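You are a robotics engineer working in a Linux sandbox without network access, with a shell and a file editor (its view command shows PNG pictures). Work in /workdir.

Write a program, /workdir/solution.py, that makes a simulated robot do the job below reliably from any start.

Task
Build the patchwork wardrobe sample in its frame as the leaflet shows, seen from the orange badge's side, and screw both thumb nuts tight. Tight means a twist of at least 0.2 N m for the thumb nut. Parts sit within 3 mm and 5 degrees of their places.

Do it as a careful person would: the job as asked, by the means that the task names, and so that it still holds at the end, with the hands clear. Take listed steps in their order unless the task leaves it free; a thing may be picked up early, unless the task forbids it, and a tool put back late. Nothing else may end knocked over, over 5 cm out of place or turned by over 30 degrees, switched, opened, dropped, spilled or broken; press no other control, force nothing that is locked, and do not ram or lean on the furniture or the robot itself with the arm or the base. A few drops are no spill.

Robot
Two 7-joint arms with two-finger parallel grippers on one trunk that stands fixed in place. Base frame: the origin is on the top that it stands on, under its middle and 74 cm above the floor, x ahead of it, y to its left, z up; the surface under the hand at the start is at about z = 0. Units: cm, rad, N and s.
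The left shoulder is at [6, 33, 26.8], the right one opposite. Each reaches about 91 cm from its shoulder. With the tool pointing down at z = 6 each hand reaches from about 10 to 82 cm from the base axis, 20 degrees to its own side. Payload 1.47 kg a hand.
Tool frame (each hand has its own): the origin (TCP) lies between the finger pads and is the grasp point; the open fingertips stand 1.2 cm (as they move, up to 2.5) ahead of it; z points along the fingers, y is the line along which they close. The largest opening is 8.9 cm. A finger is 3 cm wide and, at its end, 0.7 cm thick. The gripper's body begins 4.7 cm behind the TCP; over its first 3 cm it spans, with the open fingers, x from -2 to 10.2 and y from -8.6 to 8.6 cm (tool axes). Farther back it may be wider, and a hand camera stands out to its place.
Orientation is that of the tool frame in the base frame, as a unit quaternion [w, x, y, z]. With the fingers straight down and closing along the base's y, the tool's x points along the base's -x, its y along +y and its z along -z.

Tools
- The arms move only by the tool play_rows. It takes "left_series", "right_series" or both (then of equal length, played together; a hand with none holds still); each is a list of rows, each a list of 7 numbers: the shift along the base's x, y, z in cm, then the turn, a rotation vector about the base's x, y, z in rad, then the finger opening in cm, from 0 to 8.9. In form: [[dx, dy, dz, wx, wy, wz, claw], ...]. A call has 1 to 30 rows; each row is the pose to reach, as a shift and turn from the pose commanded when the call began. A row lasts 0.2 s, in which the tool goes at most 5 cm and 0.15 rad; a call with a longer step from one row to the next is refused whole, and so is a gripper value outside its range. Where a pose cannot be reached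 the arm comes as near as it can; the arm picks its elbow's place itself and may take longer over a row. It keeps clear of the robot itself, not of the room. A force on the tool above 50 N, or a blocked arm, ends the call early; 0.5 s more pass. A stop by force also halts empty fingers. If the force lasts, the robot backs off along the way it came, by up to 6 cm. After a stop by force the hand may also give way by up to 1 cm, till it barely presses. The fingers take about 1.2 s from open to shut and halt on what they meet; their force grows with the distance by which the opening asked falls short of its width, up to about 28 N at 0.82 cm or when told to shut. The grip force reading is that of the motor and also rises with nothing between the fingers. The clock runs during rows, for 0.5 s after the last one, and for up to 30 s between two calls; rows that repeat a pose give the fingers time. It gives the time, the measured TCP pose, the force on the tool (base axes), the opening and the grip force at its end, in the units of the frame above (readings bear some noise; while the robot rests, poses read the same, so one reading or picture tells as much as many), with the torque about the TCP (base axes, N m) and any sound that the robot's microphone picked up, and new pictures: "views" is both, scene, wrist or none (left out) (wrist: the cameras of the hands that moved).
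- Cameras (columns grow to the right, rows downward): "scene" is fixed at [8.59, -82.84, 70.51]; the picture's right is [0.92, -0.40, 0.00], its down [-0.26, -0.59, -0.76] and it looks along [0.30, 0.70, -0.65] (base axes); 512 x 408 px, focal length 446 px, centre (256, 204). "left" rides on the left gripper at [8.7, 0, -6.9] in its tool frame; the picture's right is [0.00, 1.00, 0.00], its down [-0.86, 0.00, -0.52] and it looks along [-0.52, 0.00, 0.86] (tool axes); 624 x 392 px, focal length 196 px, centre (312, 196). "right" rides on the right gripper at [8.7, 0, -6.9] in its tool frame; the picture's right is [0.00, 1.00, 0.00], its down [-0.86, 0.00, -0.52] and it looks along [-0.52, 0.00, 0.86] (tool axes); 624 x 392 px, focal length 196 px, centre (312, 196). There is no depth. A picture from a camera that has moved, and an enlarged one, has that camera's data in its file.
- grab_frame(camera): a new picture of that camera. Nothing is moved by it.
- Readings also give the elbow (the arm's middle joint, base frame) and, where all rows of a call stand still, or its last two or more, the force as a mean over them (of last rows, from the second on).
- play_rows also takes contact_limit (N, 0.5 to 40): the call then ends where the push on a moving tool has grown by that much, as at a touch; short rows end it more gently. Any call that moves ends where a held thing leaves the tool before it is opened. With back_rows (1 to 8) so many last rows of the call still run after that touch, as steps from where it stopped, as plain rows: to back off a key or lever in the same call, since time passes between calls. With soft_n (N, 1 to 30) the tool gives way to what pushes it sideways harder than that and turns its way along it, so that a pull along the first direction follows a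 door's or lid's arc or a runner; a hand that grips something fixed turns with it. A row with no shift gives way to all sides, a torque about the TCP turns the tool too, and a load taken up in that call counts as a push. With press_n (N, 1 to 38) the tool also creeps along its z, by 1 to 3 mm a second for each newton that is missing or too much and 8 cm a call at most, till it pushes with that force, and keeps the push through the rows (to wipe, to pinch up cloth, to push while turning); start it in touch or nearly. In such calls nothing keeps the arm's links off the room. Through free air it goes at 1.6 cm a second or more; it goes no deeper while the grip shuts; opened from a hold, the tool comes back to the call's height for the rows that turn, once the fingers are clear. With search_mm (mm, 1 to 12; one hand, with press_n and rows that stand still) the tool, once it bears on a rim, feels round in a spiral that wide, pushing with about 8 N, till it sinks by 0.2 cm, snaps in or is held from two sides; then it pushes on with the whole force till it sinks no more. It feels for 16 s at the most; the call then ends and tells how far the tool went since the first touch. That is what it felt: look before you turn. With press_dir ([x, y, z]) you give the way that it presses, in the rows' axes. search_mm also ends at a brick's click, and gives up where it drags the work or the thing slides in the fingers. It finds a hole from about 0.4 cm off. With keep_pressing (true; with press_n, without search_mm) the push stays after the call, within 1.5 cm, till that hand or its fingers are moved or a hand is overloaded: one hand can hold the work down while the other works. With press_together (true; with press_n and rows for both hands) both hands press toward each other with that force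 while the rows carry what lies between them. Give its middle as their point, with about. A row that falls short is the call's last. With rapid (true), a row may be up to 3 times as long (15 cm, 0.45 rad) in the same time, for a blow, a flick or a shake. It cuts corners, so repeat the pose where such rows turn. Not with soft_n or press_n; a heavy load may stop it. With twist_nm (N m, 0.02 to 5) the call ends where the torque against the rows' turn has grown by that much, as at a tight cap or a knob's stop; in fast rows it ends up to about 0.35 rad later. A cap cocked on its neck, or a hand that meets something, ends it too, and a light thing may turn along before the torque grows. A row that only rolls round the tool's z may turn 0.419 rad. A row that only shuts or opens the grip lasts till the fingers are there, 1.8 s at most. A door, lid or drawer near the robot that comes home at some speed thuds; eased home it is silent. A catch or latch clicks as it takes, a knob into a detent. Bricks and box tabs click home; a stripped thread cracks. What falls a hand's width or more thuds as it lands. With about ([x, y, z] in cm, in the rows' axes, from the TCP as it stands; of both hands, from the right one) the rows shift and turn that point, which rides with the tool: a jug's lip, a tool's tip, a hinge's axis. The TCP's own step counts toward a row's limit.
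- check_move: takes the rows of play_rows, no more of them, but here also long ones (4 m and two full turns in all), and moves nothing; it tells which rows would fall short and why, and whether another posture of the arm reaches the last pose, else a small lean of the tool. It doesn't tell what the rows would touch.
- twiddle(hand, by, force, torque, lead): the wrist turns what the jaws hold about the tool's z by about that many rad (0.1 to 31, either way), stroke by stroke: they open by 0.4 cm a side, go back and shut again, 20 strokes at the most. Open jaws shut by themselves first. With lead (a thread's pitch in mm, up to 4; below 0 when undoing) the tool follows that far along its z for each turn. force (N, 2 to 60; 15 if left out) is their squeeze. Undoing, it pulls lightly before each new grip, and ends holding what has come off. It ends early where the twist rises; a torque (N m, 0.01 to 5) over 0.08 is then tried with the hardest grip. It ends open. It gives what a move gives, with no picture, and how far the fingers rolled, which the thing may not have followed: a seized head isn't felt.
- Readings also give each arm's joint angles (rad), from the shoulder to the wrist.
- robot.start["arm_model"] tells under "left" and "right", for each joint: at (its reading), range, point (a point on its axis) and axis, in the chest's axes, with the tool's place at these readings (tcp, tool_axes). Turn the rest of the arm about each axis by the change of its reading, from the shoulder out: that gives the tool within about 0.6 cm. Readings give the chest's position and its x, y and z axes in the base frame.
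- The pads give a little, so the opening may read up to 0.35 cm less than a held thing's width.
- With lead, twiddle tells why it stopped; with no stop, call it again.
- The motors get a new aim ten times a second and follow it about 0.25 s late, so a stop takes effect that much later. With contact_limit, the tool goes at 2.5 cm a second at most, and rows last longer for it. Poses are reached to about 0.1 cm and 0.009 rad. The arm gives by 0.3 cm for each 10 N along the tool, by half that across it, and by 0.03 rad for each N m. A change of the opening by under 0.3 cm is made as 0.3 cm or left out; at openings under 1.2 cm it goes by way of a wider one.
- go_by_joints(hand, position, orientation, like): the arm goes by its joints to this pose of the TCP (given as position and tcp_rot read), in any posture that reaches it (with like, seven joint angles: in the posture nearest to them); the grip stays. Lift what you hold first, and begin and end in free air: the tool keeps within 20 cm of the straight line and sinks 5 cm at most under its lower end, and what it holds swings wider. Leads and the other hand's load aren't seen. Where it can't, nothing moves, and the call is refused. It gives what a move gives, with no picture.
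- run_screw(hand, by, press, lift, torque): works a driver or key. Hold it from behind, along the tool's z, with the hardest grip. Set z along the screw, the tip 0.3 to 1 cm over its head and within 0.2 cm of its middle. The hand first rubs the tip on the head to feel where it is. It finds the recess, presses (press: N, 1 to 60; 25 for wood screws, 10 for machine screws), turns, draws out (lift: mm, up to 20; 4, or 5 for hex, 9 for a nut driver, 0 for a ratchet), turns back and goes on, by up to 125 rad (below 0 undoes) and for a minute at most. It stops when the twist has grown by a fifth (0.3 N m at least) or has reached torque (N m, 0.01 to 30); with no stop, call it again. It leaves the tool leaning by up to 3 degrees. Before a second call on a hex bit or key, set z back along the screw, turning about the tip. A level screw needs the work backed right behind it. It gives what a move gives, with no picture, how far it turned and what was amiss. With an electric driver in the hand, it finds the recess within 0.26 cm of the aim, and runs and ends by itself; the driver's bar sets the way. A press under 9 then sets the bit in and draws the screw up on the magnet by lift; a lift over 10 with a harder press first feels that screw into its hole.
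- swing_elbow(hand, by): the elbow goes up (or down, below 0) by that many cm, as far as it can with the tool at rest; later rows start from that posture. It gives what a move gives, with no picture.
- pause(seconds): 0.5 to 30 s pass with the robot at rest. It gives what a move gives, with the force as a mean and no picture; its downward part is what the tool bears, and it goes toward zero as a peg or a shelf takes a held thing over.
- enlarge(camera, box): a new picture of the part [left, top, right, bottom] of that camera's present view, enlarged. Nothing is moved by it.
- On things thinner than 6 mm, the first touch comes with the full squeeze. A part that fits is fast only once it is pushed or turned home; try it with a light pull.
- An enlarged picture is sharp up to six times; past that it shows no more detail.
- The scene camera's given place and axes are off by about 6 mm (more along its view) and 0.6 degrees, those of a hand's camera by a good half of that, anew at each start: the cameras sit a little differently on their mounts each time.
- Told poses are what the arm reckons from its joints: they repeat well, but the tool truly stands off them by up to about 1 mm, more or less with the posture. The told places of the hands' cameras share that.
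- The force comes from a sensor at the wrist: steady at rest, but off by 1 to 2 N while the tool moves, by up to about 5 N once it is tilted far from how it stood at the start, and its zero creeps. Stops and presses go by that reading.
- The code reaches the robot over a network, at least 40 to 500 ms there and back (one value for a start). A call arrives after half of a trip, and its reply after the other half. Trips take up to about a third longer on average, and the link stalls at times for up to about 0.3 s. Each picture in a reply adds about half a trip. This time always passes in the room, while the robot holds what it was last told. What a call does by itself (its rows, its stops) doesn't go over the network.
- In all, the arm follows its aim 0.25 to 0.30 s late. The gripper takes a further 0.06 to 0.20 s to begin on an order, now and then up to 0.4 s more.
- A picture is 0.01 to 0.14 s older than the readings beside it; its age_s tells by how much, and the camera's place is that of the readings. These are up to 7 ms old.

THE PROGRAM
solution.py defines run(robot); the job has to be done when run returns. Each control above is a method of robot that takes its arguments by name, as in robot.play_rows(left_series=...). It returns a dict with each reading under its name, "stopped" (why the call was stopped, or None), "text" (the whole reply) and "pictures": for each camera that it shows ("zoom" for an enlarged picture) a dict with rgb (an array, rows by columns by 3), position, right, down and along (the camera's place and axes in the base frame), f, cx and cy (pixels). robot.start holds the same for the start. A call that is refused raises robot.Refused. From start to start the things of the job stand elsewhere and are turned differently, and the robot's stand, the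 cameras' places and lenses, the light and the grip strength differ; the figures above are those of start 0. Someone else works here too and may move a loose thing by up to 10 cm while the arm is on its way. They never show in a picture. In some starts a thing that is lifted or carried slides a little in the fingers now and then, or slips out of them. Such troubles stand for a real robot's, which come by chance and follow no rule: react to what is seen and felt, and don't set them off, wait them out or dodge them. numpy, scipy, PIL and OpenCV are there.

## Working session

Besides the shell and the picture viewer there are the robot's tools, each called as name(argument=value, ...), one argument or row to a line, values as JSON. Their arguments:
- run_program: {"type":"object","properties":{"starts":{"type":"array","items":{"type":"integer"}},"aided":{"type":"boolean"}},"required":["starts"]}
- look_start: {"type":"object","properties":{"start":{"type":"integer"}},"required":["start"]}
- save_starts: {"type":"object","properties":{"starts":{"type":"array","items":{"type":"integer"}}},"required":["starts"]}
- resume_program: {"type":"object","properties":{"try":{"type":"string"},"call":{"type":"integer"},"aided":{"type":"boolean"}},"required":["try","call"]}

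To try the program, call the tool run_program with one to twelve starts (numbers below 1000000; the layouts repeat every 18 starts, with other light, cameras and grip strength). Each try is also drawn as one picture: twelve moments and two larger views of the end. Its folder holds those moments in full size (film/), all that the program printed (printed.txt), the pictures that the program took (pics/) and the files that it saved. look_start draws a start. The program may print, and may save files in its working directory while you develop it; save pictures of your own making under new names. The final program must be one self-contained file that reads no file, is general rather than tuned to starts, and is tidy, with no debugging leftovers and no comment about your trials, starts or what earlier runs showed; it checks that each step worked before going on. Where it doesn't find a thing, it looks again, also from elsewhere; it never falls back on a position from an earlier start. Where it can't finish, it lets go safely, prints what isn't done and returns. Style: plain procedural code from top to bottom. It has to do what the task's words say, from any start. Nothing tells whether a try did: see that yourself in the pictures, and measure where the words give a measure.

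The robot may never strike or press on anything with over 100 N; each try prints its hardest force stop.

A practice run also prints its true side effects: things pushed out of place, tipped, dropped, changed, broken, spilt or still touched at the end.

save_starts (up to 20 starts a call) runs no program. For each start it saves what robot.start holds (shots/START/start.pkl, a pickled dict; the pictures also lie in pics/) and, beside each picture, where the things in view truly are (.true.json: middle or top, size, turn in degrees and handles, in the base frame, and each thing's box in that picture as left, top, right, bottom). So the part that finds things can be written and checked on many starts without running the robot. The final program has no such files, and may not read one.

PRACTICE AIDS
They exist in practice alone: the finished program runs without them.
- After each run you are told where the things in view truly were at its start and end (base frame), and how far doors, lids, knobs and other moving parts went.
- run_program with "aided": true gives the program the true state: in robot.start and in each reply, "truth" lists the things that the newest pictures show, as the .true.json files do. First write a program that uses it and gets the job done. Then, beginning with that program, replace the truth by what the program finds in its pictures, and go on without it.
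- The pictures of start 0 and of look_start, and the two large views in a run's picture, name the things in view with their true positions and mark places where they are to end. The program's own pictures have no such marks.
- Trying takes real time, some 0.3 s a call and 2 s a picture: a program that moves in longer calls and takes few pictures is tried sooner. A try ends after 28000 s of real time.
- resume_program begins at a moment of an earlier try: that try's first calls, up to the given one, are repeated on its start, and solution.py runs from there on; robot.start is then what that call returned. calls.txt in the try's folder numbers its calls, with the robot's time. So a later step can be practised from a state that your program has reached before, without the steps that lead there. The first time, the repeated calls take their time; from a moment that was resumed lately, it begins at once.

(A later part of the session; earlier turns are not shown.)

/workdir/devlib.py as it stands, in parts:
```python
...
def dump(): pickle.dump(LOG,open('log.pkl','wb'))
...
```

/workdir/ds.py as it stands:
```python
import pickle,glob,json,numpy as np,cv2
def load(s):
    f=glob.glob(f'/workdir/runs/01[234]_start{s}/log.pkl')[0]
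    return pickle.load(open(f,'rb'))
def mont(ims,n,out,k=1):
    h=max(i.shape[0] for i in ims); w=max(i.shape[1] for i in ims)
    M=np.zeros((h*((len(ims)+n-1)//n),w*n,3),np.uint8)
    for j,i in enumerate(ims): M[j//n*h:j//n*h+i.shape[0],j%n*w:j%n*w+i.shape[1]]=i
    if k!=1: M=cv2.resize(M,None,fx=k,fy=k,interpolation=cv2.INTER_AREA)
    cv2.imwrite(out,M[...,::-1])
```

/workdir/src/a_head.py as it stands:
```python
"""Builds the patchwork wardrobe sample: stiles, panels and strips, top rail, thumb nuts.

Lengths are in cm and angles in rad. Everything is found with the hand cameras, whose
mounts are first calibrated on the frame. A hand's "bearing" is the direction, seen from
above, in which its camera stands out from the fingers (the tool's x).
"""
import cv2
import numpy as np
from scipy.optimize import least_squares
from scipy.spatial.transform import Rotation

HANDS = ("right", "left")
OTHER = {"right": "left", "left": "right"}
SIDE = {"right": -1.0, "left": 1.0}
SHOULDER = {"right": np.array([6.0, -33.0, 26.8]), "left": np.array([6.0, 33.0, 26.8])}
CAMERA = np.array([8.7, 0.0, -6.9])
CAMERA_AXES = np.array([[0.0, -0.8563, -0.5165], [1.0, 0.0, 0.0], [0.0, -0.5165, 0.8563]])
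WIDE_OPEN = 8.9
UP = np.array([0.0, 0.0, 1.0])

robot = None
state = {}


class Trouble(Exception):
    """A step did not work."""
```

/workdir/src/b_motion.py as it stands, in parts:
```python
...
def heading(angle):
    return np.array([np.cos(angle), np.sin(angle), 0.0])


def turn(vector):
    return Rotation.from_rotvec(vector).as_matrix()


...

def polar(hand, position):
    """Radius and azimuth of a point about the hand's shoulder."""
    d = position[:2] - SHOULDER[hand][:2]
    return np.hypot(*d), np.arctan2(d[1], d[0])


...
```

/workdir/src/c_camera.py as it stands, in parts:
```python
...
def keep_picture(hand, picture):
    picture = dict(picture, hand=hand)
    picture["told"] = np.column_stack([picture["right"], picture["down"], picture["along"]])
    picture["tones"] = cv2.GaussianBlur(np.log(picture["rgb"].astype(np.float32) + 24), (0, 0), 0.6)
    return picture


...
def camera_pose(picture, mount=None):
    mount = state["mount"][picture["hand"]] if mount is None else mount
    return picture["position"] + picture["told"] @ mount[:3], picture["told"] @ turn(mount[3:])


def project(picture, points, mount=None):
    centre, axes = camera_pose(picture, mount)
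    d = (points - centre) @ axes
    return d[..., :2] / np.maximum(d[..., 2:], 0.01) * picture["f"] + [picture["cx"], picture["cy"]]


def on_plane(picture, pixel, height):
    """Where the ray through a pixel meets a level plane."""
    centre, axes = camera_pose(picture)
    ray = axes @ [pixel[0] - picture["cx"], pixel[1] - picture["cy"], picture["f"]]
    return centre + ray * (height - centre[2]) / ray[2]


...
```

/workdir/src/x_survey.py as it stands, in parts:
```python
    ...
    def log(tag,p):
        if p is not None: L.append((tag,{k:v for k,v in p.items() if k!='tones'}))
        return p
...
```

View /tmp/a.png

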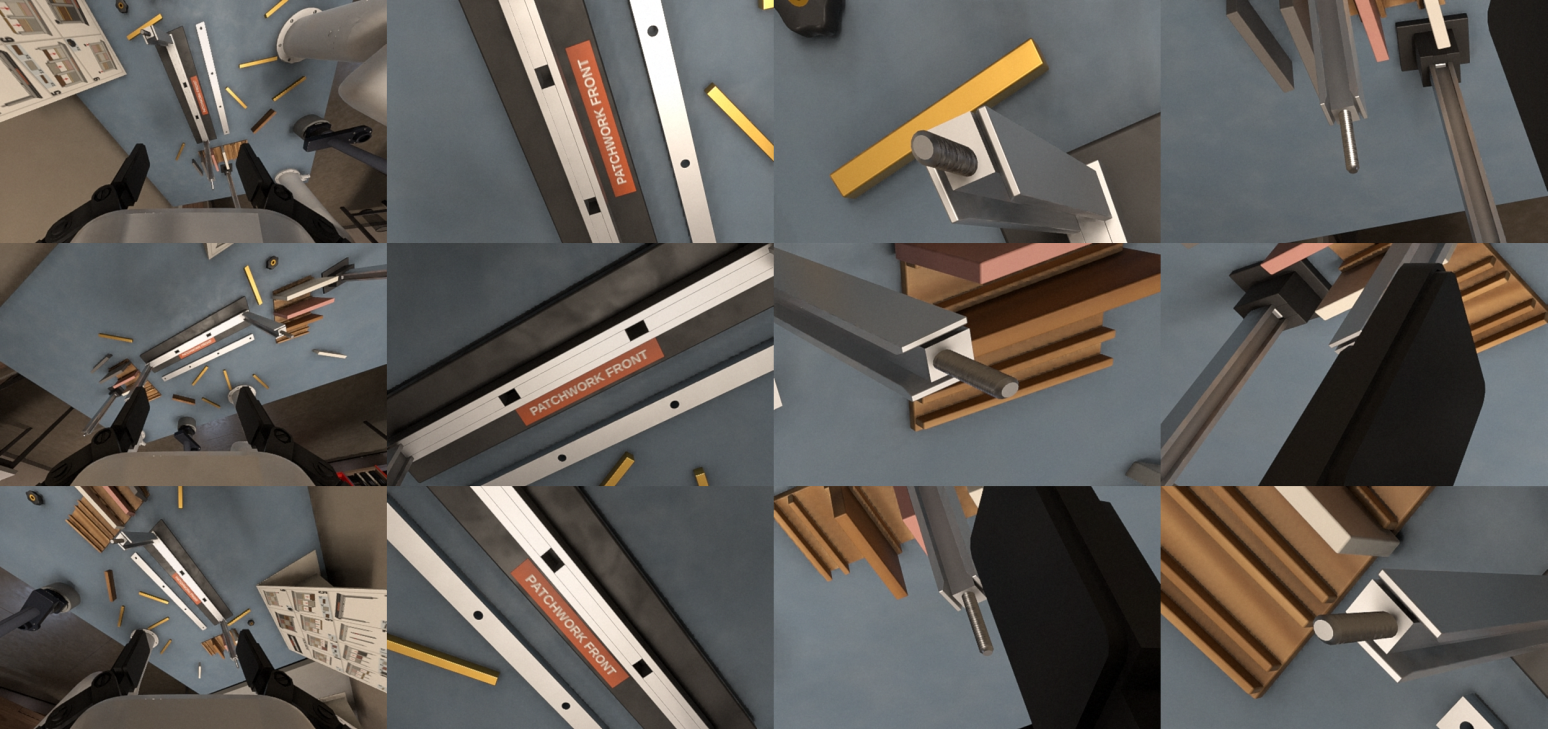

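View /tmp/b.png

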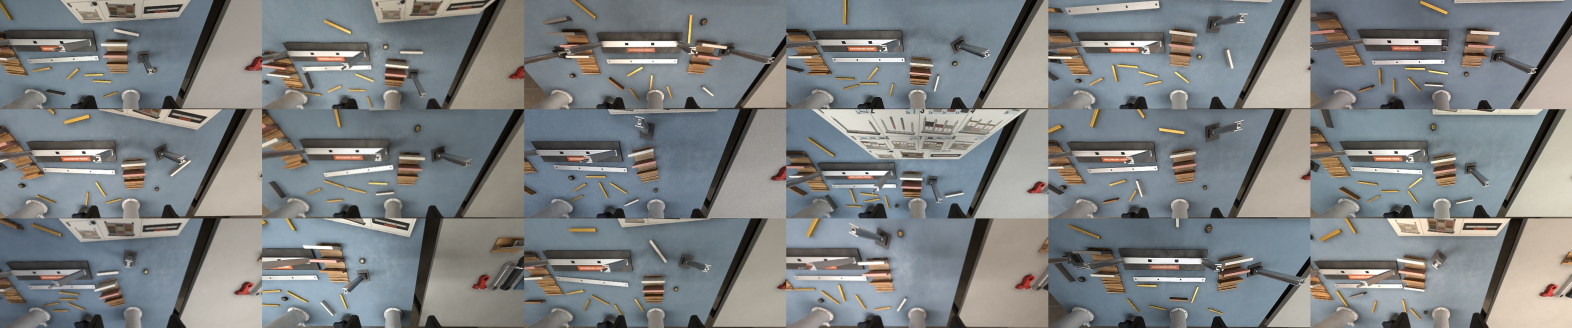

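```bash
cd /workdir && python3 - <<'E'
import re
s=open('src/c_camera.py').read()
s=s.replace('''    picture["tones"] = cv2.GaussianBlur(np.log(picture["rgb"].astype(np.float32) + 24), (0, 0), 0.6)
''','')
open('src/c_camera.py','w').write(s)
s=open('src/a_head.py').read()
s=s.replace("from scipy.optimize import least_squares","from scipy import ndimage\nfrom scipy.optimize import least_squares, linear_sum_assignment")
open('src/a_head.py','w').write(s)
E
cat > src/d_edges.py <<'E'
# ---------------------------------------------------------------- fitting outlines to pictures

def strokes(corners, step):
    """An open line through the corners, cut into short strokes (n, 2, 3)."""
    pieces = []
    for a, b in zip(corners, corners[1:]):
        points = np.linspace(a, b, int(np.ceil(np.linalg.norm(np.subtract(b, a)) / step)) + 1)
        pieces.append(np.stack([points[:-1], points[1:]], 1))
    return np.concatenate(pieces)


def oblong(x0, x1, y0, y1, z, step):
    """Strokes round a level face, anticlockwise from above; reversed, they go round a hole."""
    x0, x1, y0, y1 = *sorted((x0, x1)), *sorted((y0, y1))
    return strokes([[x0, y0, z], [x1, y0, z], [x1, y1, z], [x0, y1, z], [x0, y0, z]], step)


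def ring(x, y, z, radius):
    return strokes([[x, y, z] + radius * heading(a) for a in np.linspace(0, 2 * np.pi, 13)], 9.0)


def placed(shape, position, angle):
    return shape @ turn(angle * UP).T + position


def sample(image, pixels):
    flat = (pixels.reshape(len(pixels), -1, 2) - 0.5).astype(np.float32)
    values = cv2.remap(image, flat[..., 0], flat[..., 1], cv2.INTER_LINEAR, borderMode=cv2.BORDER_REPLICATE)
    return values.reshape(*pixels.shape[:-1], -1)


def in_view(picture, pixels, margin=3):
    return ((pixels > margin) & (pixels < np.array(picture["rgb"].shape[1::-1]) - margin)).all(-1)


def find_edges(picture, ends, search, reach, bright):
    """The edge point near each stroke (in pixels), after the common shift that suits them all.

    With bright, only edges count that are brighter on the stroke's inner side.
    """
    middle, along = ends.mean(1), ends[:, 1] - ends[:, 0]
    normal = along[:, ::-1] * [1, -1] / np.maximum(np.linalg.norm(along, axis=1, keepdims=True), 1e-6)
    half = int(2 * (1.42 * search + reach)) + 3
    offsets = np.arange(-half - 1, half + 2) / 2
    grid = (middle[:, None, None] + offsets[:, None, None] * normal[:, None, None]
            + np.linspace(-0.35, 0.35, 5)[:, None] * along[:, None, None])
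    profile = sample(cv2.GaussianBlur(picture["rgb"].astype(np.float32), (0, 0), 0.7), grid).mean(2)
    slope, offsets = profile[:, 2:] - profile[:, :-2], offsets[1:-1]
    strength = np.maximum(1.7 * slope[..., 0], 0) if bright else np.linalg.norm(slope, axis=2)
    peak = (strength == ndimage.maximum_filter1d(strength, 3)) & (strength > 4)
    peak[:, [0, -1]] = False
    worth = peak * strength / (strength + 12)
    expected = np.zeros(len(ends))
    if search:
        steps = np.linspace(-search, search, 2 * int(min(1.5 * search / reach + 3, 20)) + 1)
        shifts = np.stack(np.meshgrid(steps, steps), -1).reshape(-1, 2)
        spread = ndimage.gaussian_filter1d(worth, reach)
        score = np.take_along_axis(spread, np.rint(2 * normal @ shifts.T).astype(int) + half, 1).sum(0)
        expected = normal @ shifts[np.argmax(score * (1 - 0.05 * (shifts ** 2).sum(1) / search ** 2))]
    worth *= np.maximum(1 - ((offsets - expected[:, None]) / (reach + 0.3)) ** 2, 0)
    hit = np.flatnonzero(worth.max(1) > 0)
    k = worth[hit].argmax(1)
    before, top, after = (strength[hit, k + i] for i in (-1, 0, 1))
    offset = offsets[k] + 0.25 * (before - after) / (before - 2 * top + after - 1e-6)
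    return hit, middle[hit] + offset[:, None] * normal[hit], normal[hit]


def fit_outline(pictures, outline, guess, spread, rounds, bright=False, mount=None):
    """Finds the figures for which outline(figures, picture) lies on the pictures' edges.

    Each round gives how far (cm) to search and how far a single edge may be off. Gives the
    figures and the share of the strokes in view that lie on an edge.
    """
    def pixels(figures, picture, chosen=slice(None)):
        return project(picture, outline(figures, picture)[chosen], mount and mount(figures, picture))

    def misses(figures):
        parts = [((pixels(figures, picture, chosen).mean(1) - point) * normal).sum(1) / noise
                 for picture, chosen, point, normal, noise in found]
        return np.concatenate(parts + [(figures - guess) / spread])

    figures = guess = np.array(guess, float)
    for search, reach in rounds:
        found, total = [], 0
        for picture in pictures:
            ends = pixels(figures, picture)
            shown = np.flatnonzero(in_view(picture, ends).all(1))
            if len(shown) > 3:
                distance = np.linalg.norm(outline(figures, picture)[shown].mean(1) - picture["position"], axis=1)
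                scale = picture["f"] / np.median(distance)
                hit, point, normal = find_edges(picture, ends[shown], search * scale, max(reach * scale, 1.2), bright)
                found.append((picture, shown[hit], point, normal, np.hypot(0.3, 0.3 * reach * scale)))
                total += len(shown)
        figures = least_squares(misses, figures, x_scale=spread, loss="cauchy", max_nfev=15, ftol=1e-4).x
    return figures, (np.abs(misses(figures)[:-len(guess)]) < 2).sum() / max(total, 1)


E
cat > tcal.py <<'E'
import sys,time
from ds import *
exec(''.join(open('src/'+f).read() for f in ('a_head.py','b_motion.py','c_camera.py','d_edges.py')))
def draw(p,ends,k=1,col=(0,255,0),im=None):
    if im is None: im=cv2.resize(p['rgb'].copy(),None,fx=k,fy=k,interpolation=cv2.INTER_CUBIC)
    for e in ends:
        m=e.mean(0); e=m+(e-m)*0.7
        uv=np.clip((e*k-0.5)*16,-1e6,1e6).astype(int); cv2.line(im,tuple(uv[0]),tuple(uv[1]),col,1,cv2.LINE_AA,4)
    return im
def base_shape(g):
    return np.concatenate([oblong(-4+g[0],-2+g[0],-7,7,g[1],1.0),strokes([[g[2],-16,g[3]],[g[2],16,g[3]]],1.5),strokes([[-g[2],16,g[3]],[-g[2],-16,g[3]]],1.5)]+
       [oblong(-.52,.52,s*g[4]-.79,s*g[4]+.79,g[3],0.6)[:,::-1] for s in (-1,1)])
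def post_shape(s,g):
    return np.concatenate([oblong(-.56,.56,s*(g[5]-.4),s*(g[5]+.8),g[6],0.45)]+[oblong(t*.75,t*.93,s*(g[5]-1),s*(g[5]+.8),g[6],0.4) for t in (-1,1)])
G0=np.array([0,1.68,1.21,4.0,5.96,17.88,20.5])
def badge_guess(pictures):
    best=[]
    for p in pictures:
        r,g,b = np.moveaxis(p["rgb"].astype(float)+1,2,0)
        m=((r>1.55*g)&(r>1.9*b)&(r>110)).astype(np.uint8)
        m=cv2.morphologyEx(m,cv2.MORPH_CLOSE,np.ones((5,5),np.uint8))
        for c in cv2.findContours(m,cv2.RETR_EXTERNAL,cv2.CHAIN_APPROX_NONE)[0]:
            if len(c)<20: continue
            P=np.array([on_plane(p,u+0.5,1.68)[:2] for u in c[:,0]],np.float32)
            (x,y),s,a=cv2.minAreaRect(P)
            best.append((abs(max(s)-14)+3*abs(min(s)-2),x,y))
    return np.array([*min(best)[1:],1.68])
def calib(s,show=False,free=False):
    L=load(s)
    state['mount']={h:np.zeros(6) for h in HANDS}
    c=badge_guess([p for t,p in L if t=='survey'])
    mt=lambda f,p: f[3:9] if p['hand']=='right' else f[9:15]
    x0=np.r_[c[0]+3,c[1],0,np.zeros(12)]; sp=np.r_[2,2,.1,[.4]*3,[.007]*3,[.4]*3,[.007]*3]
    B=base_shape(G0); P={s:post_shape(s,G0) for s in (-1,1)}
    base=[p for t,p in L if t=='cbase']; post=[p for t,p in L if t=='cpost']
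    for p in post: p['s']=min((-1,1),key=lambda s:np.linalg.norm(project(p,np.r_[x0[0],x0[1]+17.9*s,20.5])-[312,196]))
    out=lambda f,p: placed(P[p['s']] if 's' in p else B,[f[0],f[1],0],f[2])
    t=time.time()
    f,q=fit_outline(base,out,x0,sp,[(2.0,0.5),(0.4,0.2),(0,0.12)],True,mt)
    f1=f.copy()
    x1=x0.copy()
    f,q2=fit_outline(base+post,out,f,sp,[(0.5,0.12),(0.15,0.1),(0,0.1)],True,mt)
    print(s,np.round(f[:3],3),np.round(f[3:6],2),np.round(f[6:9]*1e3,1),np.round(f[9:12],2),np.round(f[12:]*1e3,1),'q',round(q,2),round(q2,2),'d',np.abs(f-f1).max().round(2),round(time.time()-t,1))
    if free:
        out2=lambda f,p: placed(post_shape(p['s'],f[15:]) if 's' in p else base_shape(f[15:]),[f[0],f[1],0],f[2])
        f2,q=fit_outline(base+post,out2,np.r_[f,G0],np.r_[sp,.2,.2,.1,.001,.1,.2,.3],[(0,0.1),(0,0.1)],True,mt)
        print('   ',np.round(f2[15:],3),round(q,2))
    if show: mont([draw(p,project(p,out(f,p),mt(f,p))) for p in (base+post)[::2]],4,'/tmp/a.png',0.7)
    return f
if __name__=='__main__':
    C={s:calib(s,s==20,True) for s in range(18,36)}
    pickle.dump(C,open('calib.pkl','wb'))
E
python3 tcal.py
```

```text
18 [4.0424e+01 3.9390e+00 7.0000e-03] [0.05 0.4  0.31] [  2.7   3.9 -11.1] [-0.24  0.15 -0.72] [ 7.3  4.8 -6.5] q 0.9 0.87 d 0.19 0.8
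    [-2.0000e-02  1.6950e+00  1.1870e+00  4.0000e+00  5.9850e+00  1.7891e+01
  2.0541e+01] 0.88
19 [ 3.5477e+01 -9.6300e-01 -2.0000e-03] [0.05 0.05 0.59] [1.  6.9 0.4] [ 1.25  2.08 -2.43] [ 37.4 -23.3  -6.1] q 0.71 0.6 d 1.02 1.0
    [1.1000e-02 1.6940e+00 1.1990e+00 4.0000e+00 5.9560e+00 1.7882e+01
 2.0462e+01] 0.61
20 [ 40.539 -25.91    0.235] [-3.45  0.37 -0.5 ] [   2.7  123.  -197.2] [-1.36  2.37  1.5 ] [  67.7   79.9 -224.2] q 0.77 0.63 d 0.53 0.8
    [-0.026  1.647  1.178  4.     5.984 17.902 20.557] 0.68
21 [ 4.0348e+01 -6.0030e+00  5.0000e-03] [-0.39  4.05 -2.53] [69.2  5.1 -0.8] [-0.46  0.22  1.11] [-2.9  6.7 -3.8] q 0.69 0.6 d 0.45 1.0
    [1.6000e-02 1.7100e+00 1.1960e+00 4.0000e+00 5.9530e+00 1.7813e+01
 2.0530e+01] 0.6
22 [40.444 -6.049 -0.145] [ 2.21  0.36 -0.16] [  6.5 -71.9 121.9] [ 2.22 -0.13 -0.33] [ -6.1 -78.9 126.8] q 0.91 0.88 d 1.99 1.0
    [-9.0000e-03  1.7030e+00  1.1930e+00  4.0000e+00  5.9500e+00  1.7842e+01
  2.0575e+01] 0.88
23 [ 40.409 -15.883  -0.299] [4.18 0.54 1.47] [  -0.6 -153.7  250.2] [ 3.27 -1.59 -1.27] [ -43.1 -118.5  273.3] q 0.84 0.7 d 0.97 0.8
    [-3.0000e-03  1.7490e+00  1.1890e+00  4.0000e+00  5.9820e+00  1.7861e+01
  2.0582e+01] 0.7
24 [40.712 -5.697  0.591] [-8.21  2.36  1.01] [   0.8  308.4 -496.6] [-8.33  2.5   0.57] [  -8.7  302.1 -508.9] q 0.89 0.85 d 0.21 1.1
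    [-1.1000e-02  1.7280e+00  1.1990e+00  4.0000e+00  5.9560e+00  1.7824e+01
  2.0535e+01] 0.85
25 [ 40.43  -10.819  -0.357] [5.04 1.08 0.8 ] [ 1.000e-01 -1.894e+02  3.066e+02] [ 5.14  0.31 -0.95] [ -11.2 -185.8  304.2] q 0.82 0.68 d 0.48 2.0
    [-3.0000e-03  1.6680e+00  1.1950e+00  4.0000e+00  5.9470e+00  1.7832e+01
  2.0461e+01] 0.68
26 [40.401  4.274  0.427] [-6.49  1.09  0.74] [  -1.5  216.5 -367.2] [-6.29  1.16  0.75] [   4.9  222.7 -361.2] q 0.91 0.83 d 0.1 0.8
    [-6.0000e-03  1.6900e+00  1.1880e+00  4.0000e+00  5.9410e+00  1.7846e+01
  2.0485e+01] 0.84
27 [30.7   -1.18   0.581] [-8.01  2.44  0.89] [  -3.4  301.4 -496.4] [-7.98  2.14  1.04] [   1.9  301.5 -496.7] q 0.91 0.88 d 0.11 2.2
    [-6.0000e-03  1.7200e+00  1.1940e+00  4.0000e+00  5.9540e+00  1.7869e+01
  2.0476e+01] 0.89
28 [40.611 -1.178 -0.171] [ 2.58  0.01 -0.55] [ -2.  -91.4 145.9] [ 2.69  0.02 -0.04] [  4.  -85.3 148.3] q 0.86 0.82 d 2.74 1.7
    [-2.0000e-02  1.6290e+00  1.1840e+00  4.0000e+00  5.9330e+00  1.7817e+01
  2.0420e+01] 0.82
29 [ 4.0539e+01 -6.0460e+00 -1.7000e-02] [ 0.12  0.64 -1.36] [  8.  -15.5  14.1] [-0.1   0.05 -0.39] [-2.6 -8.1  4.5] q 0.77 0.68 d 0.69 1.0
    [-3.0000e-03  1.7110e+00  1.1950e+00  4.0000e+00  5.9610e+00  1.7842e+01
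  2.0504e+01] 0.68
30 [35.547  9.056  0.158] [-2.69  0.38  0.2 ] [  -8.6   70.  -132.2] [-2.43 -0.28  0.76] [   3.2   85.  -134. ] q 0.9 0.82 d 0.16 0.8
    [6.0000e-03 1.7130e+00 1.1890e+00 4.0000e+00 5.9720e+00 1.7873e+01
 2.0529e+01] 0.85
31 [ 4.0388e+01  2.4086e+01 -5.0000e-03] [0.03 0.26 0.16] [ 2.2 -3.2  0.2] [-0.14 -0.02 -0.52] [ 4.6 -4.8  6.1] q 0.96 0.8 d 0.93 0.8
    [-0.033  1.619  1.195  3.999  5.977 17.915 20.567] 0.81
32 [40.458 -0.936  0.358] [-5.52  0.99  0.14] [   2.6  184.7 -302. ] [-5.57  0.74 -0.22] [   0.9  188.2 -304.2] q 0.9 0.87 d 0.09 0.9
    [1.2000e-02 1.7170e+00 1.1890e+00 4.0000e+00 5.9470e+00 1.7857e+01
 2.0464e+01] 0.88
33 [4.0531e+01 1.3999e+01 1.1000e-02] [0.02 0.16 0.39] [ -0.6   1.1 -13.2] [0.06 0.11 0.45] [  4.4   1.4 -11.3] q 0.75 0.64 d 0.62 0.9
    [2.0000e-03 1.7550e+00 1.2000e+00 4.0000e+00 5.9680e+00 1.7898e+01
 2.0523e+01] 0.66
34 [ 40.441 -25.979  -0.094] [1.36 0.09 0.34] [ -2.  -38.5  79.1] [ 1.25 -1.02 -0.07] [-37.2 -50.   79.7] q 0.94 0.73 d 0.39 1.1
    [1.9000e-02 1.7520e+00 1.1830e+00 4.0000e+00 5.9800e+00 1.7900e+01
 2.0487e+01] 0.73
35 [35.665  8.886  0.319] [-4.24  0.97 -0.15] [  -4.4  160.4 -280. ] [-4.43  0.48 -0.11] [  -4.2  173.7 -271.7] q 0.93 0.82 d 0.18 1.2
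    [-8.0000e-03  1.7070e+00  1.1970e+00  4.0000e+00  5.9570e+00  1.7911e+01
  2.0466e+01] 0.83
```

```bash
cd /workdir && python3 - <<'E'
s=open('src/d_edges.py').read()
s=s.replace('''    def misses(figures):
        parts = [((pixels(figures, picture, chosen).mean(1) - point) * normal).sum(1) / noise
                 for picture, chosen, point, normal, noise in found]
        return np.concatenate(parts + [(figures - guess) / spread])
''','''    def misses(figures):
        return np.concatenate([((pixels(figures, picture, chosen).mean(1) - point) * normal).sum(1) / noise
                               for picture, chosen, point, normal, noise in found] + [[]])

    def costs(figures):
        miss = misses(figures)
        return np.r_[np.sign(miss) * np.sqrt(np.log1p(miss ** 2)), (figures - guess) / spread]
''')
s=s.replace('''least_squares(misses, figures, x_scale=spread, loss="cauchy", max_nfev=15, ftol=1e-4).x
    return figures, (np.abs(misses(figures)[:-len(guess)]) < 2).sum() / max(total, 1)''','''least_squares(costs, figures, x_scale=spread, max_nfev=25, ftol=1e-5).x
    return figures, (np.abs(misses(figures)) < 2).sum() / max(total, 1)''')
open('src/d_edges.py','w').write(s)
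s=open('tcal.py').read()
s=s.replace("f,q2=fit_outline(base+post,out,f,sp,[(0.5,0.12),(0.15,0.1),(0,0.1)],True,mt)","sv=[p for t,p in L if t=='survey']\n    f,q2=fit_outline(base+post+sv,out,f,sp,[(0.5,0.12),(0.15,0.1),(0,0.1)],True,mt)")
s=s.replace("fit_outline(base+post,out2","fit_outline(base+post+sv,out2")
s=s.replace("import sys,time","import sys,time,numpy as np\nnp.set_printoptions(suppress=True,linewidth=200)")
open('tcal.py','w').write(s)
E
python3 tcal.py
```

```text
18 [40.418  4.014  0.   ] [0.12 0.36 0.19] [ 1.4  0.9 -4.7] [-0.12  0.15 -0.85] [ 7.5  0.3 -1. ] q 0.9 0.83 d 0.07 1.9
    [-0.024  1.685  1.198  4.     5.961 17.822 20.574] 0.84
19 [35.48  -0.962 -0.001] [0.03 0.04 0.59] [ 0.7  7.8 -1. ] [ 0.49  0.09 -0.81] [-2.1 -7.9 -1.8] q 0.76 0.67 d 0.35 2.3
    [ 0.007  1.7    1.206  4.     5.951 17.86  20.483] 0.67
20 [ 40.317 -25.925  -0.   ] [-0.44 -0.1  -0.48] [-4.1 10.3  5.2] [-0.1  -0.26 -0.26] [ 1.8  2.7 -1.7] q 0.76 0.7 d 0.66 2.2
    [-0.009  1.676  1.203  4.     5.964 17.895 20.534] 0.7
21 [40.346 -6.003 -0.001] [-0.85  1.56 -1.75] [17.7 19.7  2.1] [-0.36  0.22  1.11] [-2.9  3.2  1.9] q 0.64 0.53 d 0.38 2.8
    [ 0.013  1.699  1.217  4.     5.959 17.841 20.544] 0.58
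22 [40.448 -6.043 -0.   ] [ 0.09  0.21 -0.25] [ 6.5  2.6 -3.2] [ 0.13 -0.07 -0.27] [-0.7 -6.2  1.7] q 0.91 0.84 d 0.32 1.6
    [-0.006  1.698  1.204  4.     5.962 17.872 20.518] 0.85
23 [ 40.606 -16.074  -0.003] [ 0.18 -0.2   0.97] [-3.1 -2.4 -3.4] [ 0.13 -0.02 -0.89] [ 8.2 -2.2 -0.2] q 0.72 0.7 d 0.54 1.5
    [ 0.003  1.718  1.208  4.     5.968 17.906 20.52 ] 0.7
24 [40.618 -6.007 -0.002] [ 0.11  0.04 -0.34] [-4.6  2.1  9.9] [-0.21  0.22 -0.6 ] [-7.7 -2.1 -1.3] q 0.78 0.74 d 0.93 2.2
    [-0.003  1.633  1.224  4.     5.964 17.867 20.537] 0.73
25 [ 40.406 -10.92    0.001] [0.01 0.3  0.32] [-0.6 -4.2  0. ] [ 0.23  0.06 -0.7 ] [ -0.7 -13.1  -5.4] q 0.73 0.69 d 0.96 2.6
    [-0.028  1.673  1.213  4.     5.969 17.886 20.58 ] 0.71
26 [40.434  4.088 -0.001] [-0.32 -0.1   0.14] [ 1.7 -5.1 -1.7] [0.07 0.04 0.01] [ 4.5 -1.3  4.3] q 0.79 0.77 d 0.29 1.9
    [-0.009  1.699  1.202  4.     5.96  17.866 20.505] 0.77
27 [30.59  -1.062 -0.001] [ 0.13  0.29 -0.23] [-6.1 -1.8  0.5] [ 0.14  0.08 -0.17] [-0.   1.8  2.3] q 0.8 0.62 d 0.71 1.7
    [-0.004  1.712  1.205  4.     5.96  17.908 20.474] 0.62
28 [40.544 -1.086 -0.   ] [-0.03 -0.16 -0.58] [-1.8 -2.4 -0.8] [ 0.19 -0.21 -0.17] [4.4 0.6 0.9] q 0.86 0.75 d 0.55 1.9
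    [-0.002  1.649  1.2    4.     5.916 17.8   20.511] 0.76
29 [40.529 -6.047  0.001] [-0.23  0.28 -0.55] [ 2.3 -6.  -0.4] [-0.36  0.07 -0.39] [ -2.3   1.1 -11.3] q 0.78 0.76 d 0.88 1.5
    [-0.015  1.688  1.2    4.     5.962 17.857 20.521] 0.76
30 [35.461  9.09   0.003] [-0.53  0.24  0.05] [-6.6 -9.   1.4] [-0.18 -0.53  0.54] [ 0.7  5.7 -0.5] q 0.87 0.72 d 0.29 1.7
    [-0.023  1.707  1.217  4.     5.964 17.902 20.554] 0.71
31 [40.389 24.087 -0.001] [-0.02  0.19  0.13] [ 0.2 -0.8 -3.8] [-0.2  -0.03 -0.51] [ 4.2 -3.   2.2] q 0.97 0.76 d 0.36 1.7
    [-0.018  1.647  1.212  3.999  5.959 17.893 20.457] 0.77
32 [40.501 -0.843  0.002] [-0.35  0.13 -0.47] [2.1 0.6 2.4] [-0.38 -0.11 -0.51] [2.  7.1 2.1] q 0.82 0.78 d 0.64 1.9
    [-0.024  1.669  1.222  4.     5.971 17.887 20.515] 0.77
33 [40.533 13.993  0.003] [0.13 0.17 0.39] [-0.1 -3.  -5.5] [-0.18  0.05 -0.31] [-0.4  4.6 -6.3] q 0.75 0.68 d 1.11 3.0
    [-0.02   1.709  1.213  4.     5.979 17.924 20.582] 0.68
34 [ 40.514 -25.92   -0.01 ] [0.04 0.02 0.28] [-1.9  8.5  4.6] [0.03 0.32 0.41] [-2.4 -7.7  4.4] q 0.85 0.55 d 0.36 2.6
    [ 0.005  1.702  1.202  4.     5.969 17.92  20.503] 0.69
35 [35.553  9.037  0.001] [ 0.22  0.5  -0.46] [-1.9  0.5 -5.2] [ 0.32 -0.08 -0.44] [-5.1  8.1  0.2] q 0.92 0.7 d 0.28 1.5
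    [-0.008  1.706  1.212  4.     5.967 17.922 20.483] 0.69
```

```bash
cd /workdir && sed -i 's/np.hypot(0.3, 0.3 \* reach \* scale)/np.hypot(0.3, 0.3 * (search + reach) * scale)/' src/d_edges.py && python3 - <<'E'
s=open('tcal.py').read()
s=s.replace("G0=np.array([0,1.68,1.21,","G0=np.array([0,1.7,1.2,")
s=s.replace("fit_outline(base,out,x0,sp,[(2.0,0.5),(0.4,0.2),(0,0.12)],True,mt)","fit_outline(base,out,x0,sp,[(2.0,0.4),(1.0,0.25),(0.4,0.15)],True,mt)")
s=s.replace("[(0.5,0.12),(0.15,0.1),(0,0.1)]","[(0.6,0.12),(0.3,0.1),(0.1,0.1),(0,0.1)]")
s=s.replace("calib(s,s==20,True)","calib(s,s==21,False)")
open('tcal.py','w').write(s)
E
python3 tcal.py
```

```text
18 [40.42   3.987  0.   ] [0.14 0.38 0.23] [ 1.9  0.5 -4.7] [-0.12  0.15 -0.87] [ 7.5  0.4 -0.7] q 0.96 0.84 d 0.19 1.6
19 [35.482 -0.959 -0.001] [0.03 0.04 0.59] [ 0.5  7.8 -1. ] [ 0.48  0.1  -0.78] [-1.8 -7.6 -1.8] q 0.98 0.67 d 0.44 2.1
20 [ 40.544 -26.015   0.   ] [ 0.05  0.02 -0.7 ] [1.9 2.2 3.7] [-0.39 -0.38 -0.42] [ 3.3  6.  -1.6] q 0.98 0.69 d 0.31 2.2
21 [40.353 -6.001 -0.001] [-0.49  0.28  0.36] [-4.8  5.6 -2. ] [-0.37  0.21  1.11] [-3.4  3.3  1.9] q 0.94 0.65 d 1.43 1.8
22 [40.449 -6.041  0.   ] [ 0.09  0.2  -0.25] [ 6.3  2.5 -3.1] [ 0.12 -0.07 -0.25] [-0.7 -6.   1.6] q 0.96 0.85 d 0.19 1.4
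23 [ 40.464 -16.054  -0.002] [0.07 0.   1.13] [-1.  -1.2 -3.8] [ 0.06  0.1  -0.82] [ 7.  -1.9 -1.3] q 0.99 0.7 d 0.33 2.2
24 [40.529 -5.89   0.001] [-0.02  0.18 -0.29] [-2.2  3.1  8.4] [-0.15  0.27 -0.46] [-8.7 -1.9 -2.8] q 0.96 0.72 d 0.18 2.6
25 [ 40.41  -10.926  -0.001] [0.02 0.29 0.33] [-0.9 -4.6  1.3] [ 0.15  0.09 -0.4 ] [ 1.8 -8.6 -3.3] q 0.98 0.73 d 0.43 1.6
26 [40.498  4.027 -0.002] [-0.23 -0.16  0.14] [ 0.9 -5.9 -0.8] [-0.15 -0.01  0.02] [4.4 1.9 5.3] q 0.96 0.74 d 0.12 1.9
27 [30.581 -1.055 -0.002] [ 0.13  0.27 -0.23] [-6.9 -2.2  0.8] [ 0.16  0.09 -0.17] [0.  1.2 2.6] q 0.96 0.61 d 0.25 1.7
28 [40.541 -0.977  0.   ] [-0.02 -0.13 -0.53] [-0.9 -2.7 -1.1] [ 0.17 -0.17 -0.03] [5.6 1.1 0.4] q 0.96 0.76 d 0.14 1.6
29 [40.538 -6.04   0.002] [-0.18  0.26 -0.54] [ 1.8 -6.9 -0.4] [-0.37  0.06 -0.39] [ -2.4   1.3 -11.6] q 0.97 0.74 d 0.28 2.0
30 [35.459  9.089  0.003] [-0.53  0.24  0.05] [-6.8 -8.9  1.4] [-0.17 -0.53  0.53] [ 0.6  5.5 -0.6] q 0.96 0.72 d 0.12 1.4
31 [40.393 24.086 -0.001] [-0.03  0.18  0.12] [ 0.2 -0.3 -3.8] [-0.2  -0.04 -0.51] [ 3.8 -2.9  2.1] q 0.98 0.75 d 0.04 1.3
32 [40.496 -0.858  0.002] [-0.35  0.14 -0.43] [2.4 0.3 2.5] [-0.37 -0.12 -0.52] [1.8 6.9 2.2] q 0.97 0.78 d 0.21 1.8
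33 [40.541 13.988  0.002] [0.13 0.17 0.39] [-0.4 -3.1 -4.7] [-0.1  -0.08 -0.36] [-0.4  3.7 -3.8] q 0.98 0.7 d 0.34 2.0
34 [ 40.524 -25.905  -0.002] [-0.03  0.04  0.25] [-0.8 10.6 -1.6] [-0.06  0.44  0.46] [ 0.6 -4.  -2.5] q 1.0 0.7 d 0.29 1.8
35 [35.549  9.04   0.001] [ 0.21  0.49 -0.47] [-2.1  0.5 -5.3] [ 0.32 -0.08 -0.45] [-5.3  8.2  0.3] q 0.96 0.69 d 0.23 1.5
```

View /tmp/a.png

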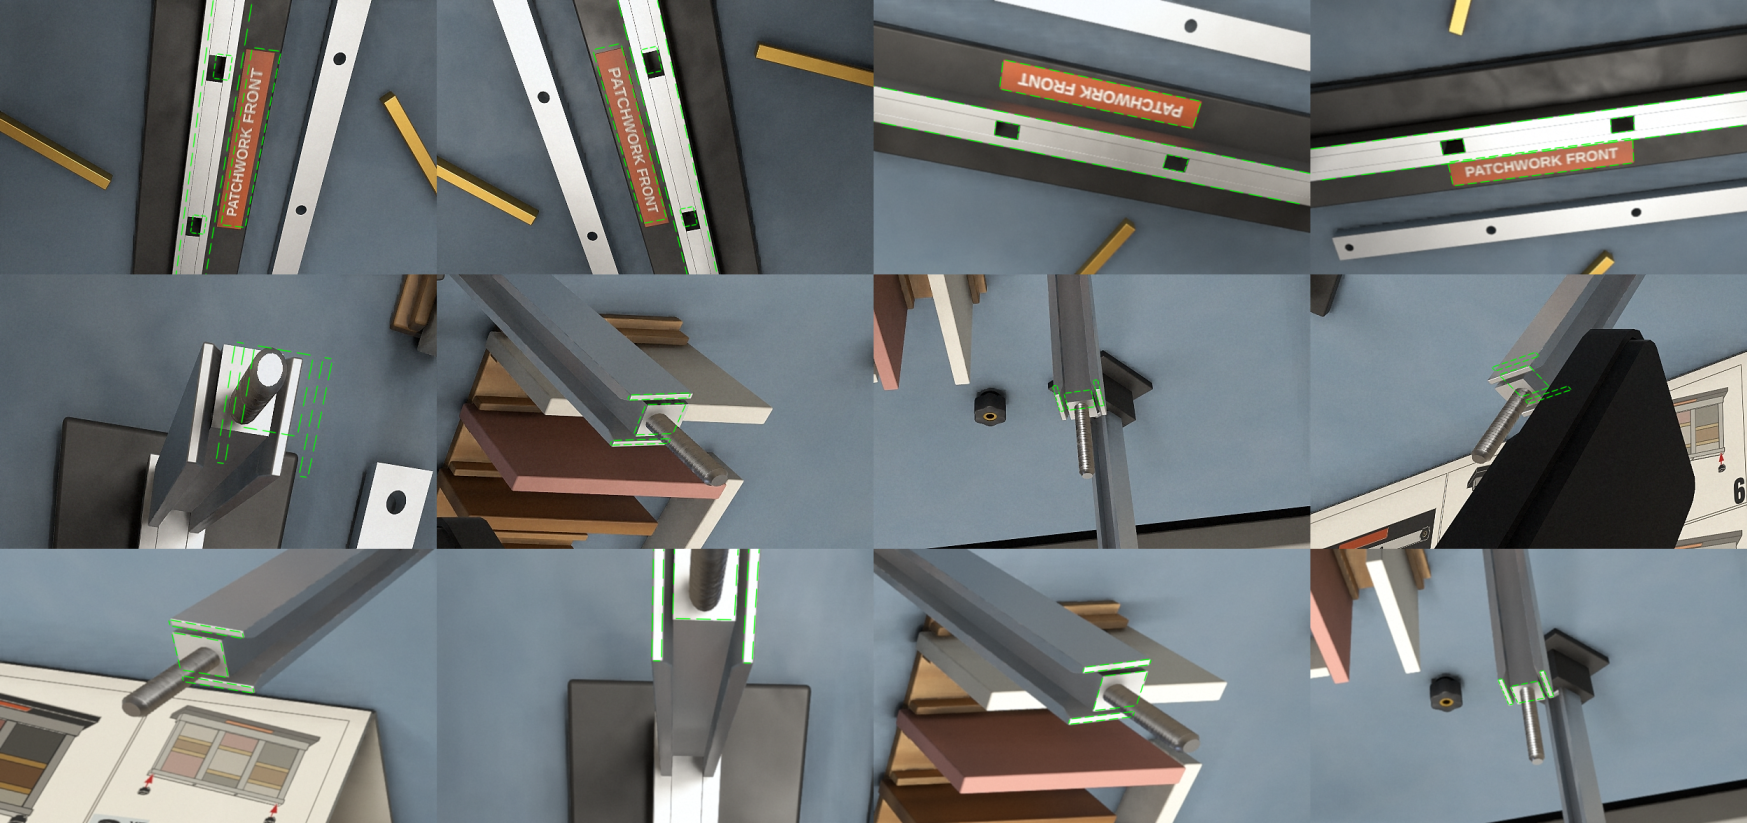

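```bash
cd /workdir && cat > t4.py <<'E'
from tcal import *
s=int(sys.argv[1])
L=load(s)
state['mount']={h:np.zeros(6) for h in HANDS}
c=badge_guess([p for t,p in L if t=='survey'])
mt=lambda f,p: f[3:9] if p['hand']=='right' else f[9:15]
x0=np.r_[c[0]+3,c[1],0,np.zeros(12)]; sp=np.r_[2,2,.1,[.4]*3,[.007]*3,[.4]*3,[.007]*3]
B=base_shape(G0); P={s:post_shape(s,G0) for s in (-1,1)}
base=[p for t,p in L if t=='cbase']; post=[p for t,p in L if t=='cpost'];sv=[p for t,p in L if t=='survey']
for p in post: p['s']=min((-1,1),key=lambda s:np.linalg.norm(project(p,np.r_[x0[0],x0[1]+17.9*s,20.5])-[312,196]))
out=lambda f,p: placed(P[p['s']] if 's' in p else B,[f[0],f[1],0],f[2])
def rep(f,ps):
    print(np.round(f[:3],3),np.round(f[3:6],2),np.round(f[6:9]*1e3,1),np.round(f[9:12],2),np.round(f[12:]*1e3,1))
    for p in ps:
        g,q=fit_outline([p],lambda g,p: out(f,p)+[g[0],g[1],0],[0,0],[1,1],[(1.0,.15),(0,.1)],True,lambda g,p: mt(f,p))
        print('  ',p['hand'][0],np.round(g,2),round(q,2),end=';')
    print()
f,q=fit_outline(base,out,x0,sp,[(2.0,0.4),(1.0,0.25),(0.4,0.15)],True,mt); rep(f,base); rep(f,post)
f2,q=fit_outline(base+post,out,f,sp,[(1.0,0.15),(0.5,0.12),(0.1,0.1)],True,mt); rep(f2,base); rep(f2,post)
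f2,q=fit_outline(base+post+sv,out,f2,sp,[(0.3,0.12),(0.1,0.1)],True,mt); rep(f2,base); rep(f2,sv)
E
python3 t4.py 21
```

```text
[40.454 -5.999 -0.002] [-0.29  0.46 -1.07] [-1.3  2.6 -0.3] [-0.34  0.11  1.41] [-4.2  2.2  2.6]
   r [0.11 0.9 ] 0.54;   r [0.12 0.15] 0.64;   r [ 0.07 -0.35] 0.71;   r [0.15 0.01] 0.46;   l [-0.09  0.05] 0.95;   l [-0.04  0.03] 0.97;   l [-0.06  0.04] 0.78;   l [-0.1  -0.05] 1.0;
[40.454 -5.999 -0.002] [-0.29  0.46 -1.07] [-1.3  2.6 -0.3] [-0.34  0.11  1.41] [-4.2  2.2  2.6]
   r [0.28 0.28] 0.25;   r [0.56 1.69] 0.44;   r [-0.4  -0.94] 0.42;   r [-0.3   0.26] 0.31;   r [ 0.21 -0.84] 0.31;   r [-0.15 -0.34] 0.22;   r [ 0.49 -1.65] 0.58;   r [0.48 0.23] 0.44;   l [-0.24  0.25] 0.94;   l [-0.24 -0.27] 1.0;   l [-0.11  0.16] 1.0;   l [-0.08 -0.31] 0.97;   l [0.   0.27] 0.92;   l [ 0.01 -0.28] 0.92;   l [-0.09  0.3 ] 1.0;   l [-0.07 -0.16] 0.92;
[40.36  -5.999  0.004] [-0.17 -0.06 -1.04] [-10.6  -2.4 -10. ] [-0.45  0.21  1.12] [-3.2  6.3 -2.7]
   r [0.39 0.81] 0.64;   r [0.35 0.31] 0.55;   r [ 0.04 -0.96] 0.61;   r [ 0.04 -0.51] 0.52;   l [-0.01  0.03] 1.0;   l [0.02 0.  ] 1.0;   l [ 0.01 -0.02] 0.85;   l [-0.   -0.04] 1.0;
[40.36  -5.999  0.004] [-0.17 -0.06 -1.04] [-10.6  -2.4 -10. ] [-0.45  0.21  1.12] [-3.2  6.3 -2.7]
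   r [0.41 0.01] 0.31;   r [0.3  1.52] 0.58;   r [ 0.16 -0.01] 0.31;   r [0.01 0.27] 0.31;   r [ 0.39 -1.67] 0.47;   r [ 0.05 -0.1 ] 0.28;   r [ 0.51 -1.64] 0.36;   r [0.13 0.79] 0.69;   l [-0.04  0.02] 0.94;   l [-0.05  0.03] 0.97;   l [-0.02  0.01] 1.0;   l [-0.01  0.03] 0.97;   l [-0.02 -0.  ] 0.92;   l [-0.02 -0.03] 0.92;   l [-0.02 -0.06] 1.0;   l [-0.03 -0.01] 0.86;
[40.361 -6.    -0.   ] [-0.24 -0.09 -0.77] [-9.7 -1.4 -6.7] [-0.37  0.2   1.12] [-3.4  3.4  1.2]
   r [0.43 0.  ] 0.72;   r [ 0.37 -0.1 ] 0.64;   r [ 0.05 -0.17] 0.75;   r [ 0.02 -0.08] 0.63;   l [-0.    0.03] 1.0;   l [0.02 0.01] 1.0;   l [ 0.01 -0.01] 0.85;   l [-0.01 -0.04] 1.0;
[40.361 -6.    -0.   ] [-0.24 -0.09 -0.77] [-9.7 -1.4 -6.7] [-0.37  0.2   1.12] [-3.4  3.4  1.2]
   r [ 0.94 -0.1 ] 0.76;   r [ 0.54 -0.  ] 0.79;   r [ 0.64 -0.63] 0.72;   r [0.06 0.51] 0.83;   r [-0.08  0.94] 0.76;   r [ 0.16 -0.28] 0.38;   l [ 0.03 -0.3 ] 0.19;   l [ 0.   -0.09] 0.71;   l [-0.04  0.  ] 1.0;   l [0.1 0. ] 0.68;   l [ 0.08 -0.11] 0.65;   l [ 0.18 -0.88] 0.17;
```

```bash
cd /workdir && cat > t5.py <<'E'
from tcal import *
import tcal
def project2(picture, points, mount=None):
    centre, axes = camera_pose(picture, mount[:6])
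    d = (points - centre) @ axes
    n = d[..., :2] / np.maximum(d[..., 2:], 0.01)
    r2=np.minimum((n**2).sum(-1,keepdims=True),4)
    return n*(1+mount[6]+mount[7]*r2) * picture["f"] + [picture["cx"], picture["cy"]]
C=pickle.load(open('calib.pkl','rb'))
for s in map(int,sys.argv[1:]):
  L=load(s)
  state['mount']={h:np.zeros(6) for h in HANDS}
  c=np.round((C[s][:2]-[.5,4])/5)*5+[.5,4]
  B=base_shape(G0); P={s:post_shape(s,G0) for s in (-1,1)}
  for h in HANDS:
    tcal.project=project
    base=[p for t,p in L if t in('cbase',) and p['hand']==h]; post=[p for t,p in L if t=='cpost' and p['hand']==h];sv=[p for t,p in L if t in('survey','cwide') and p['hand']==h]
    for p in post: p['s']=min((-1,1),key=lambda s:np.linalg.norm(project(p,np.r_[c[0],c[1]+17.9*s,20.5])-[312,196]))
    tcal.project=project2
    out=lambda f,p: placed(P[p['s']] if 's' in p else B,[c[0],c[1],0],0)
    for extra in (1e-6,1):
        sp=np.r_[1,1,2,[.02]*3,.03*extra,.01*extra]
        f,q=fit_outline(base,out,np.zeros(8),sp,[(2.0,0.4),(1.0,0.25),(0.4,0.15),(0,.15)],True,lambda f,p:f)
        f,q2=fit_outline(base+post,out,f,sp,[(1.5,0.2),(0.5,0.12),(0.1,0.1),(0,.1)],True,lambda f,p:f)
        print(s,h[0],np.round(f[:3],2),np.round(f[3:]*1e3,1),round(q,2),round(q2,2), round(sv[0]['f'],1))
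E
python3 t5.py 21 23 19 22
```

```text
21 r [0.04 0.42 0.35] [ 6.8 -7.9 -3.6  0.  -0. ] 0.56 0.59 196.0
21 r [0.03 0.42 0.61] [ 6.6 -7.4 -3.6 -7.1 -1.5] 0.57 0.59 196.0
21 l [-0.57 -0.18  1.22] [-15.    5.5   1.8   0.   -0. ] 0.58 0.49 196.0
21 l [-0.56  0.03  1.36] [ -6.1   5.4   1.5 -10.6   4.3] 0.58 0.49 196.0
23 r [ 0.06 -0.02  1.21] [-1.1 -0.5 -5.6  0.  -0. ] 0.92 0.73 196.0
23 r [ 0.08 -0.01  1.2 ] [ -0.5  -1.2  -5.7   4.7 -15.6] 0.92 0.73 196.0
23 l [ 0.21  0.03 -0.9 ] [ 7.2 -0.6 -2.8  0.  -0. ] 0.63 0.5 196.0
23 l [ 0.12  0.09 -1.88] [ 8.8  1.6 -3.3 25.4 35.3] 0.63 0.5 196.0
19 r [0.04 0.   0.58] [-0.3  7.8 -1.8  0.  -0. ] 0.96 0.88 196.0
19 r [0.04 0.01 1.  ] [  0.1   7.9  -1.8  -9.4 -12.9] 0.96 0.89 196.0
19 l [ 0.37  0.48 -1.13] [14.4 -2.4 -3.2 -0.   0. ] 0.48 0.47 196.0
19 l [ 0.38  0.46 -0.8 ] [ 13.4  -2.7  -3.1 -11.9  11.3] 0.49 0.5 196.0
22 r [ 0.16  0.16 -0.17] [ 5.8  2.5 -3.4  0.  -0. ] 0.8 0.62 196.0
22 r [0.18 0.18 0.26] [  6.9   1.9  -3.4  -4.1 -33.5] 0.8 0.62 196.0
22 l [ 0.05 -0.17 -0.17] [-3.1 -4.   2.   0.  -0. ] 0.88 0.78 196.0
22 l [ 0.07 -0.14 -0.53] [ -1.4  -4.6   2.   15.2 -12. ] 0.88 0.81 196.0
```

```bash
cd /workdir && python3 - <<'E'
s=open('t5.py').read()
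s=s.replace("[c[0],c[1],0],0)","[c[0]+f[8],c[1]+f[9],f[10]],0)").replace(".01*extra]",".01*extra,1,1,.0001]").replace("np.zeros(8)","np.zeros(11)")
s=s.replace("np.round(f[3:]*1e3,1),","np.round(f[3:8]*1e3,1),np.round(f[8:],2),")
open('t5.py','w').write(s)
E
python3 t5.py 21 23 19 22 27 34; python3 -c "
from ds import *
L=load(21)
mont([p['rgb'] for t,p in L if t=='cbase'][:4],2,'/tmp/a.png',1)
"
```

```text
21 r [0.02 0.13 0.46] [-1.7 -3.7 -2.9 -0.   0. ] [ 0.11 -0.08 -0.  ] 0.96 0.92 196.0
21 r [0.01 0.13 0.43] [-2.  -3.6 -2.8 -0.4  3.3] [ 0.11 -0.08 -0.  ] 0.96 0.92 196.0
21 l [-0.39  0.21  1.11] [-3.2  4.   0.9  0.  -0. ] [-0.15  0.    0.  ] 0.96 0.94 196.0
21 l [-0.39  0.22  1.02] [-3.   4.1  0.9  2.5  2.8] [-0.15  0.    0.  ] 0.96 0.95 196.0
23 r [0.04 0.01 1.14] [-0.7 -0.1 -5.8 -0.   0. ] [-0.04 -0.06  0.  ] 0.98 0.91 196.0
23 r [0.04 0.01 1.16] [-0.7 -0.1 -5.8 -0.6 -0.6] [-0.04 -0.06  0.  ] 0.97 0.91 196.0
23 l [ 0.13 -0.   -0.88] [ 8.6 -1.7 -3.3  0.  -0. ] [ 0.12 -0.08 -0.  ] 1.0 0.92 196.0
23 l [ 0.13 -0.   -0.82] [ 8.8 -1.8 -3.3 -0.4 -3.8] [ 0.12 -0.08  0.  ] 1.0 0.91 196.0
19 r [0.02 0.05 0.59] [ 0.8  8.1 -1.5 -0.   0. ] [-0.02  0.04 -0.  ] 0.96 0.93 196.0
19 r [0.02 0.04 0.7 ] [ 0.6  8.1 -1.5 -3.  -3.9] [-0.02  0.04 -0.  ] 0.96 0.93 196.0
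19 l [ 0.18  0.02 -0.84] [ 1.1 -2.4 -2.4 -0.   0. ] [ 0.2  -0.05 -0.  ] 1.0 0.97 196.0
19 l [ 0.18  0.02 -0.9 ] [ 1.  -2.4 -2.3  0.3  4.8] [ 0.2  -0.05 -0.  ] 1.0 0.96 196.0
22 r [ 0.08  0.22 -0.24] [ 6.9  2.8 -2.8  0.   0. ] [-0.07 -0.05  0.  ] 0.96 0.94 196.0
22 r [ 0.08  0.22 -0.3 ] [ 6.9  2.7 -2.8  1.5  2.7] [-0.07 -0.05  0.  ] 0.96 0.95 196.0
22 l [ 0.09 -0.13 -0.19] [-1.9 -5.2  2.2  0.  -0. ] [-0.03  0.12  0.  ] 0.96 0.95 196.0
22 l [ 0.09 -0.12 -0.28] [-1.6 -5.2  2.2  3.   1.8] [-0.03  0.12  0.  ] 0.96 0.94 196.0
27 r [-0.    0.41 -0.2 ] [-4.5 -0.5  0.4 -0.   0. ] [-0.01  0.01  0.  ] 0.96 0.93 196.0
27 r [-0.    0.41 -0.21] [-4.4 -0.5  0.4 -0.   0.3] [-0.01  0.01  0.  ] 0.96 0.93 196.0
27 l [ 0.12  0.08 -0.17] [-0.2  2.4  1.5  0.  -0. ] [ 0.09 -0.06  0.  ] 0.96 0.95 196.0
27 l [ 0.12  0.08 -0.17] [-0.2  2.4  1.5  0.2 -0.2] [ 0.09 -0.06  0.  ] 0.96 0.95 196.0
34 r [-0.01  0.05  0.3 ] [-1.5 10.2 -1.8 -0.   0. ] [-0.04  0.05  0.  ] 0.97 0.88 196.0
34 r [-0.01  0.04  0.23] [-1.7 10.3 -1.8 -0.   6.3] [-0.04  0.05 -0.  ] 0.97 0.88 196.0
34 l [-0.08  0.36  0.45] [-1.6 -3.7 -5.1  0.  -0. ] [ 0.07  0.12 -0.  ] 1.0 0.97 196.0
34 l [-0.08  0.36  0.45] [-1.5 -3.7 -5.1  0.  -0.7] [ 0.07  0.11 -0.  ] 1.0 0.97 196.0
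```

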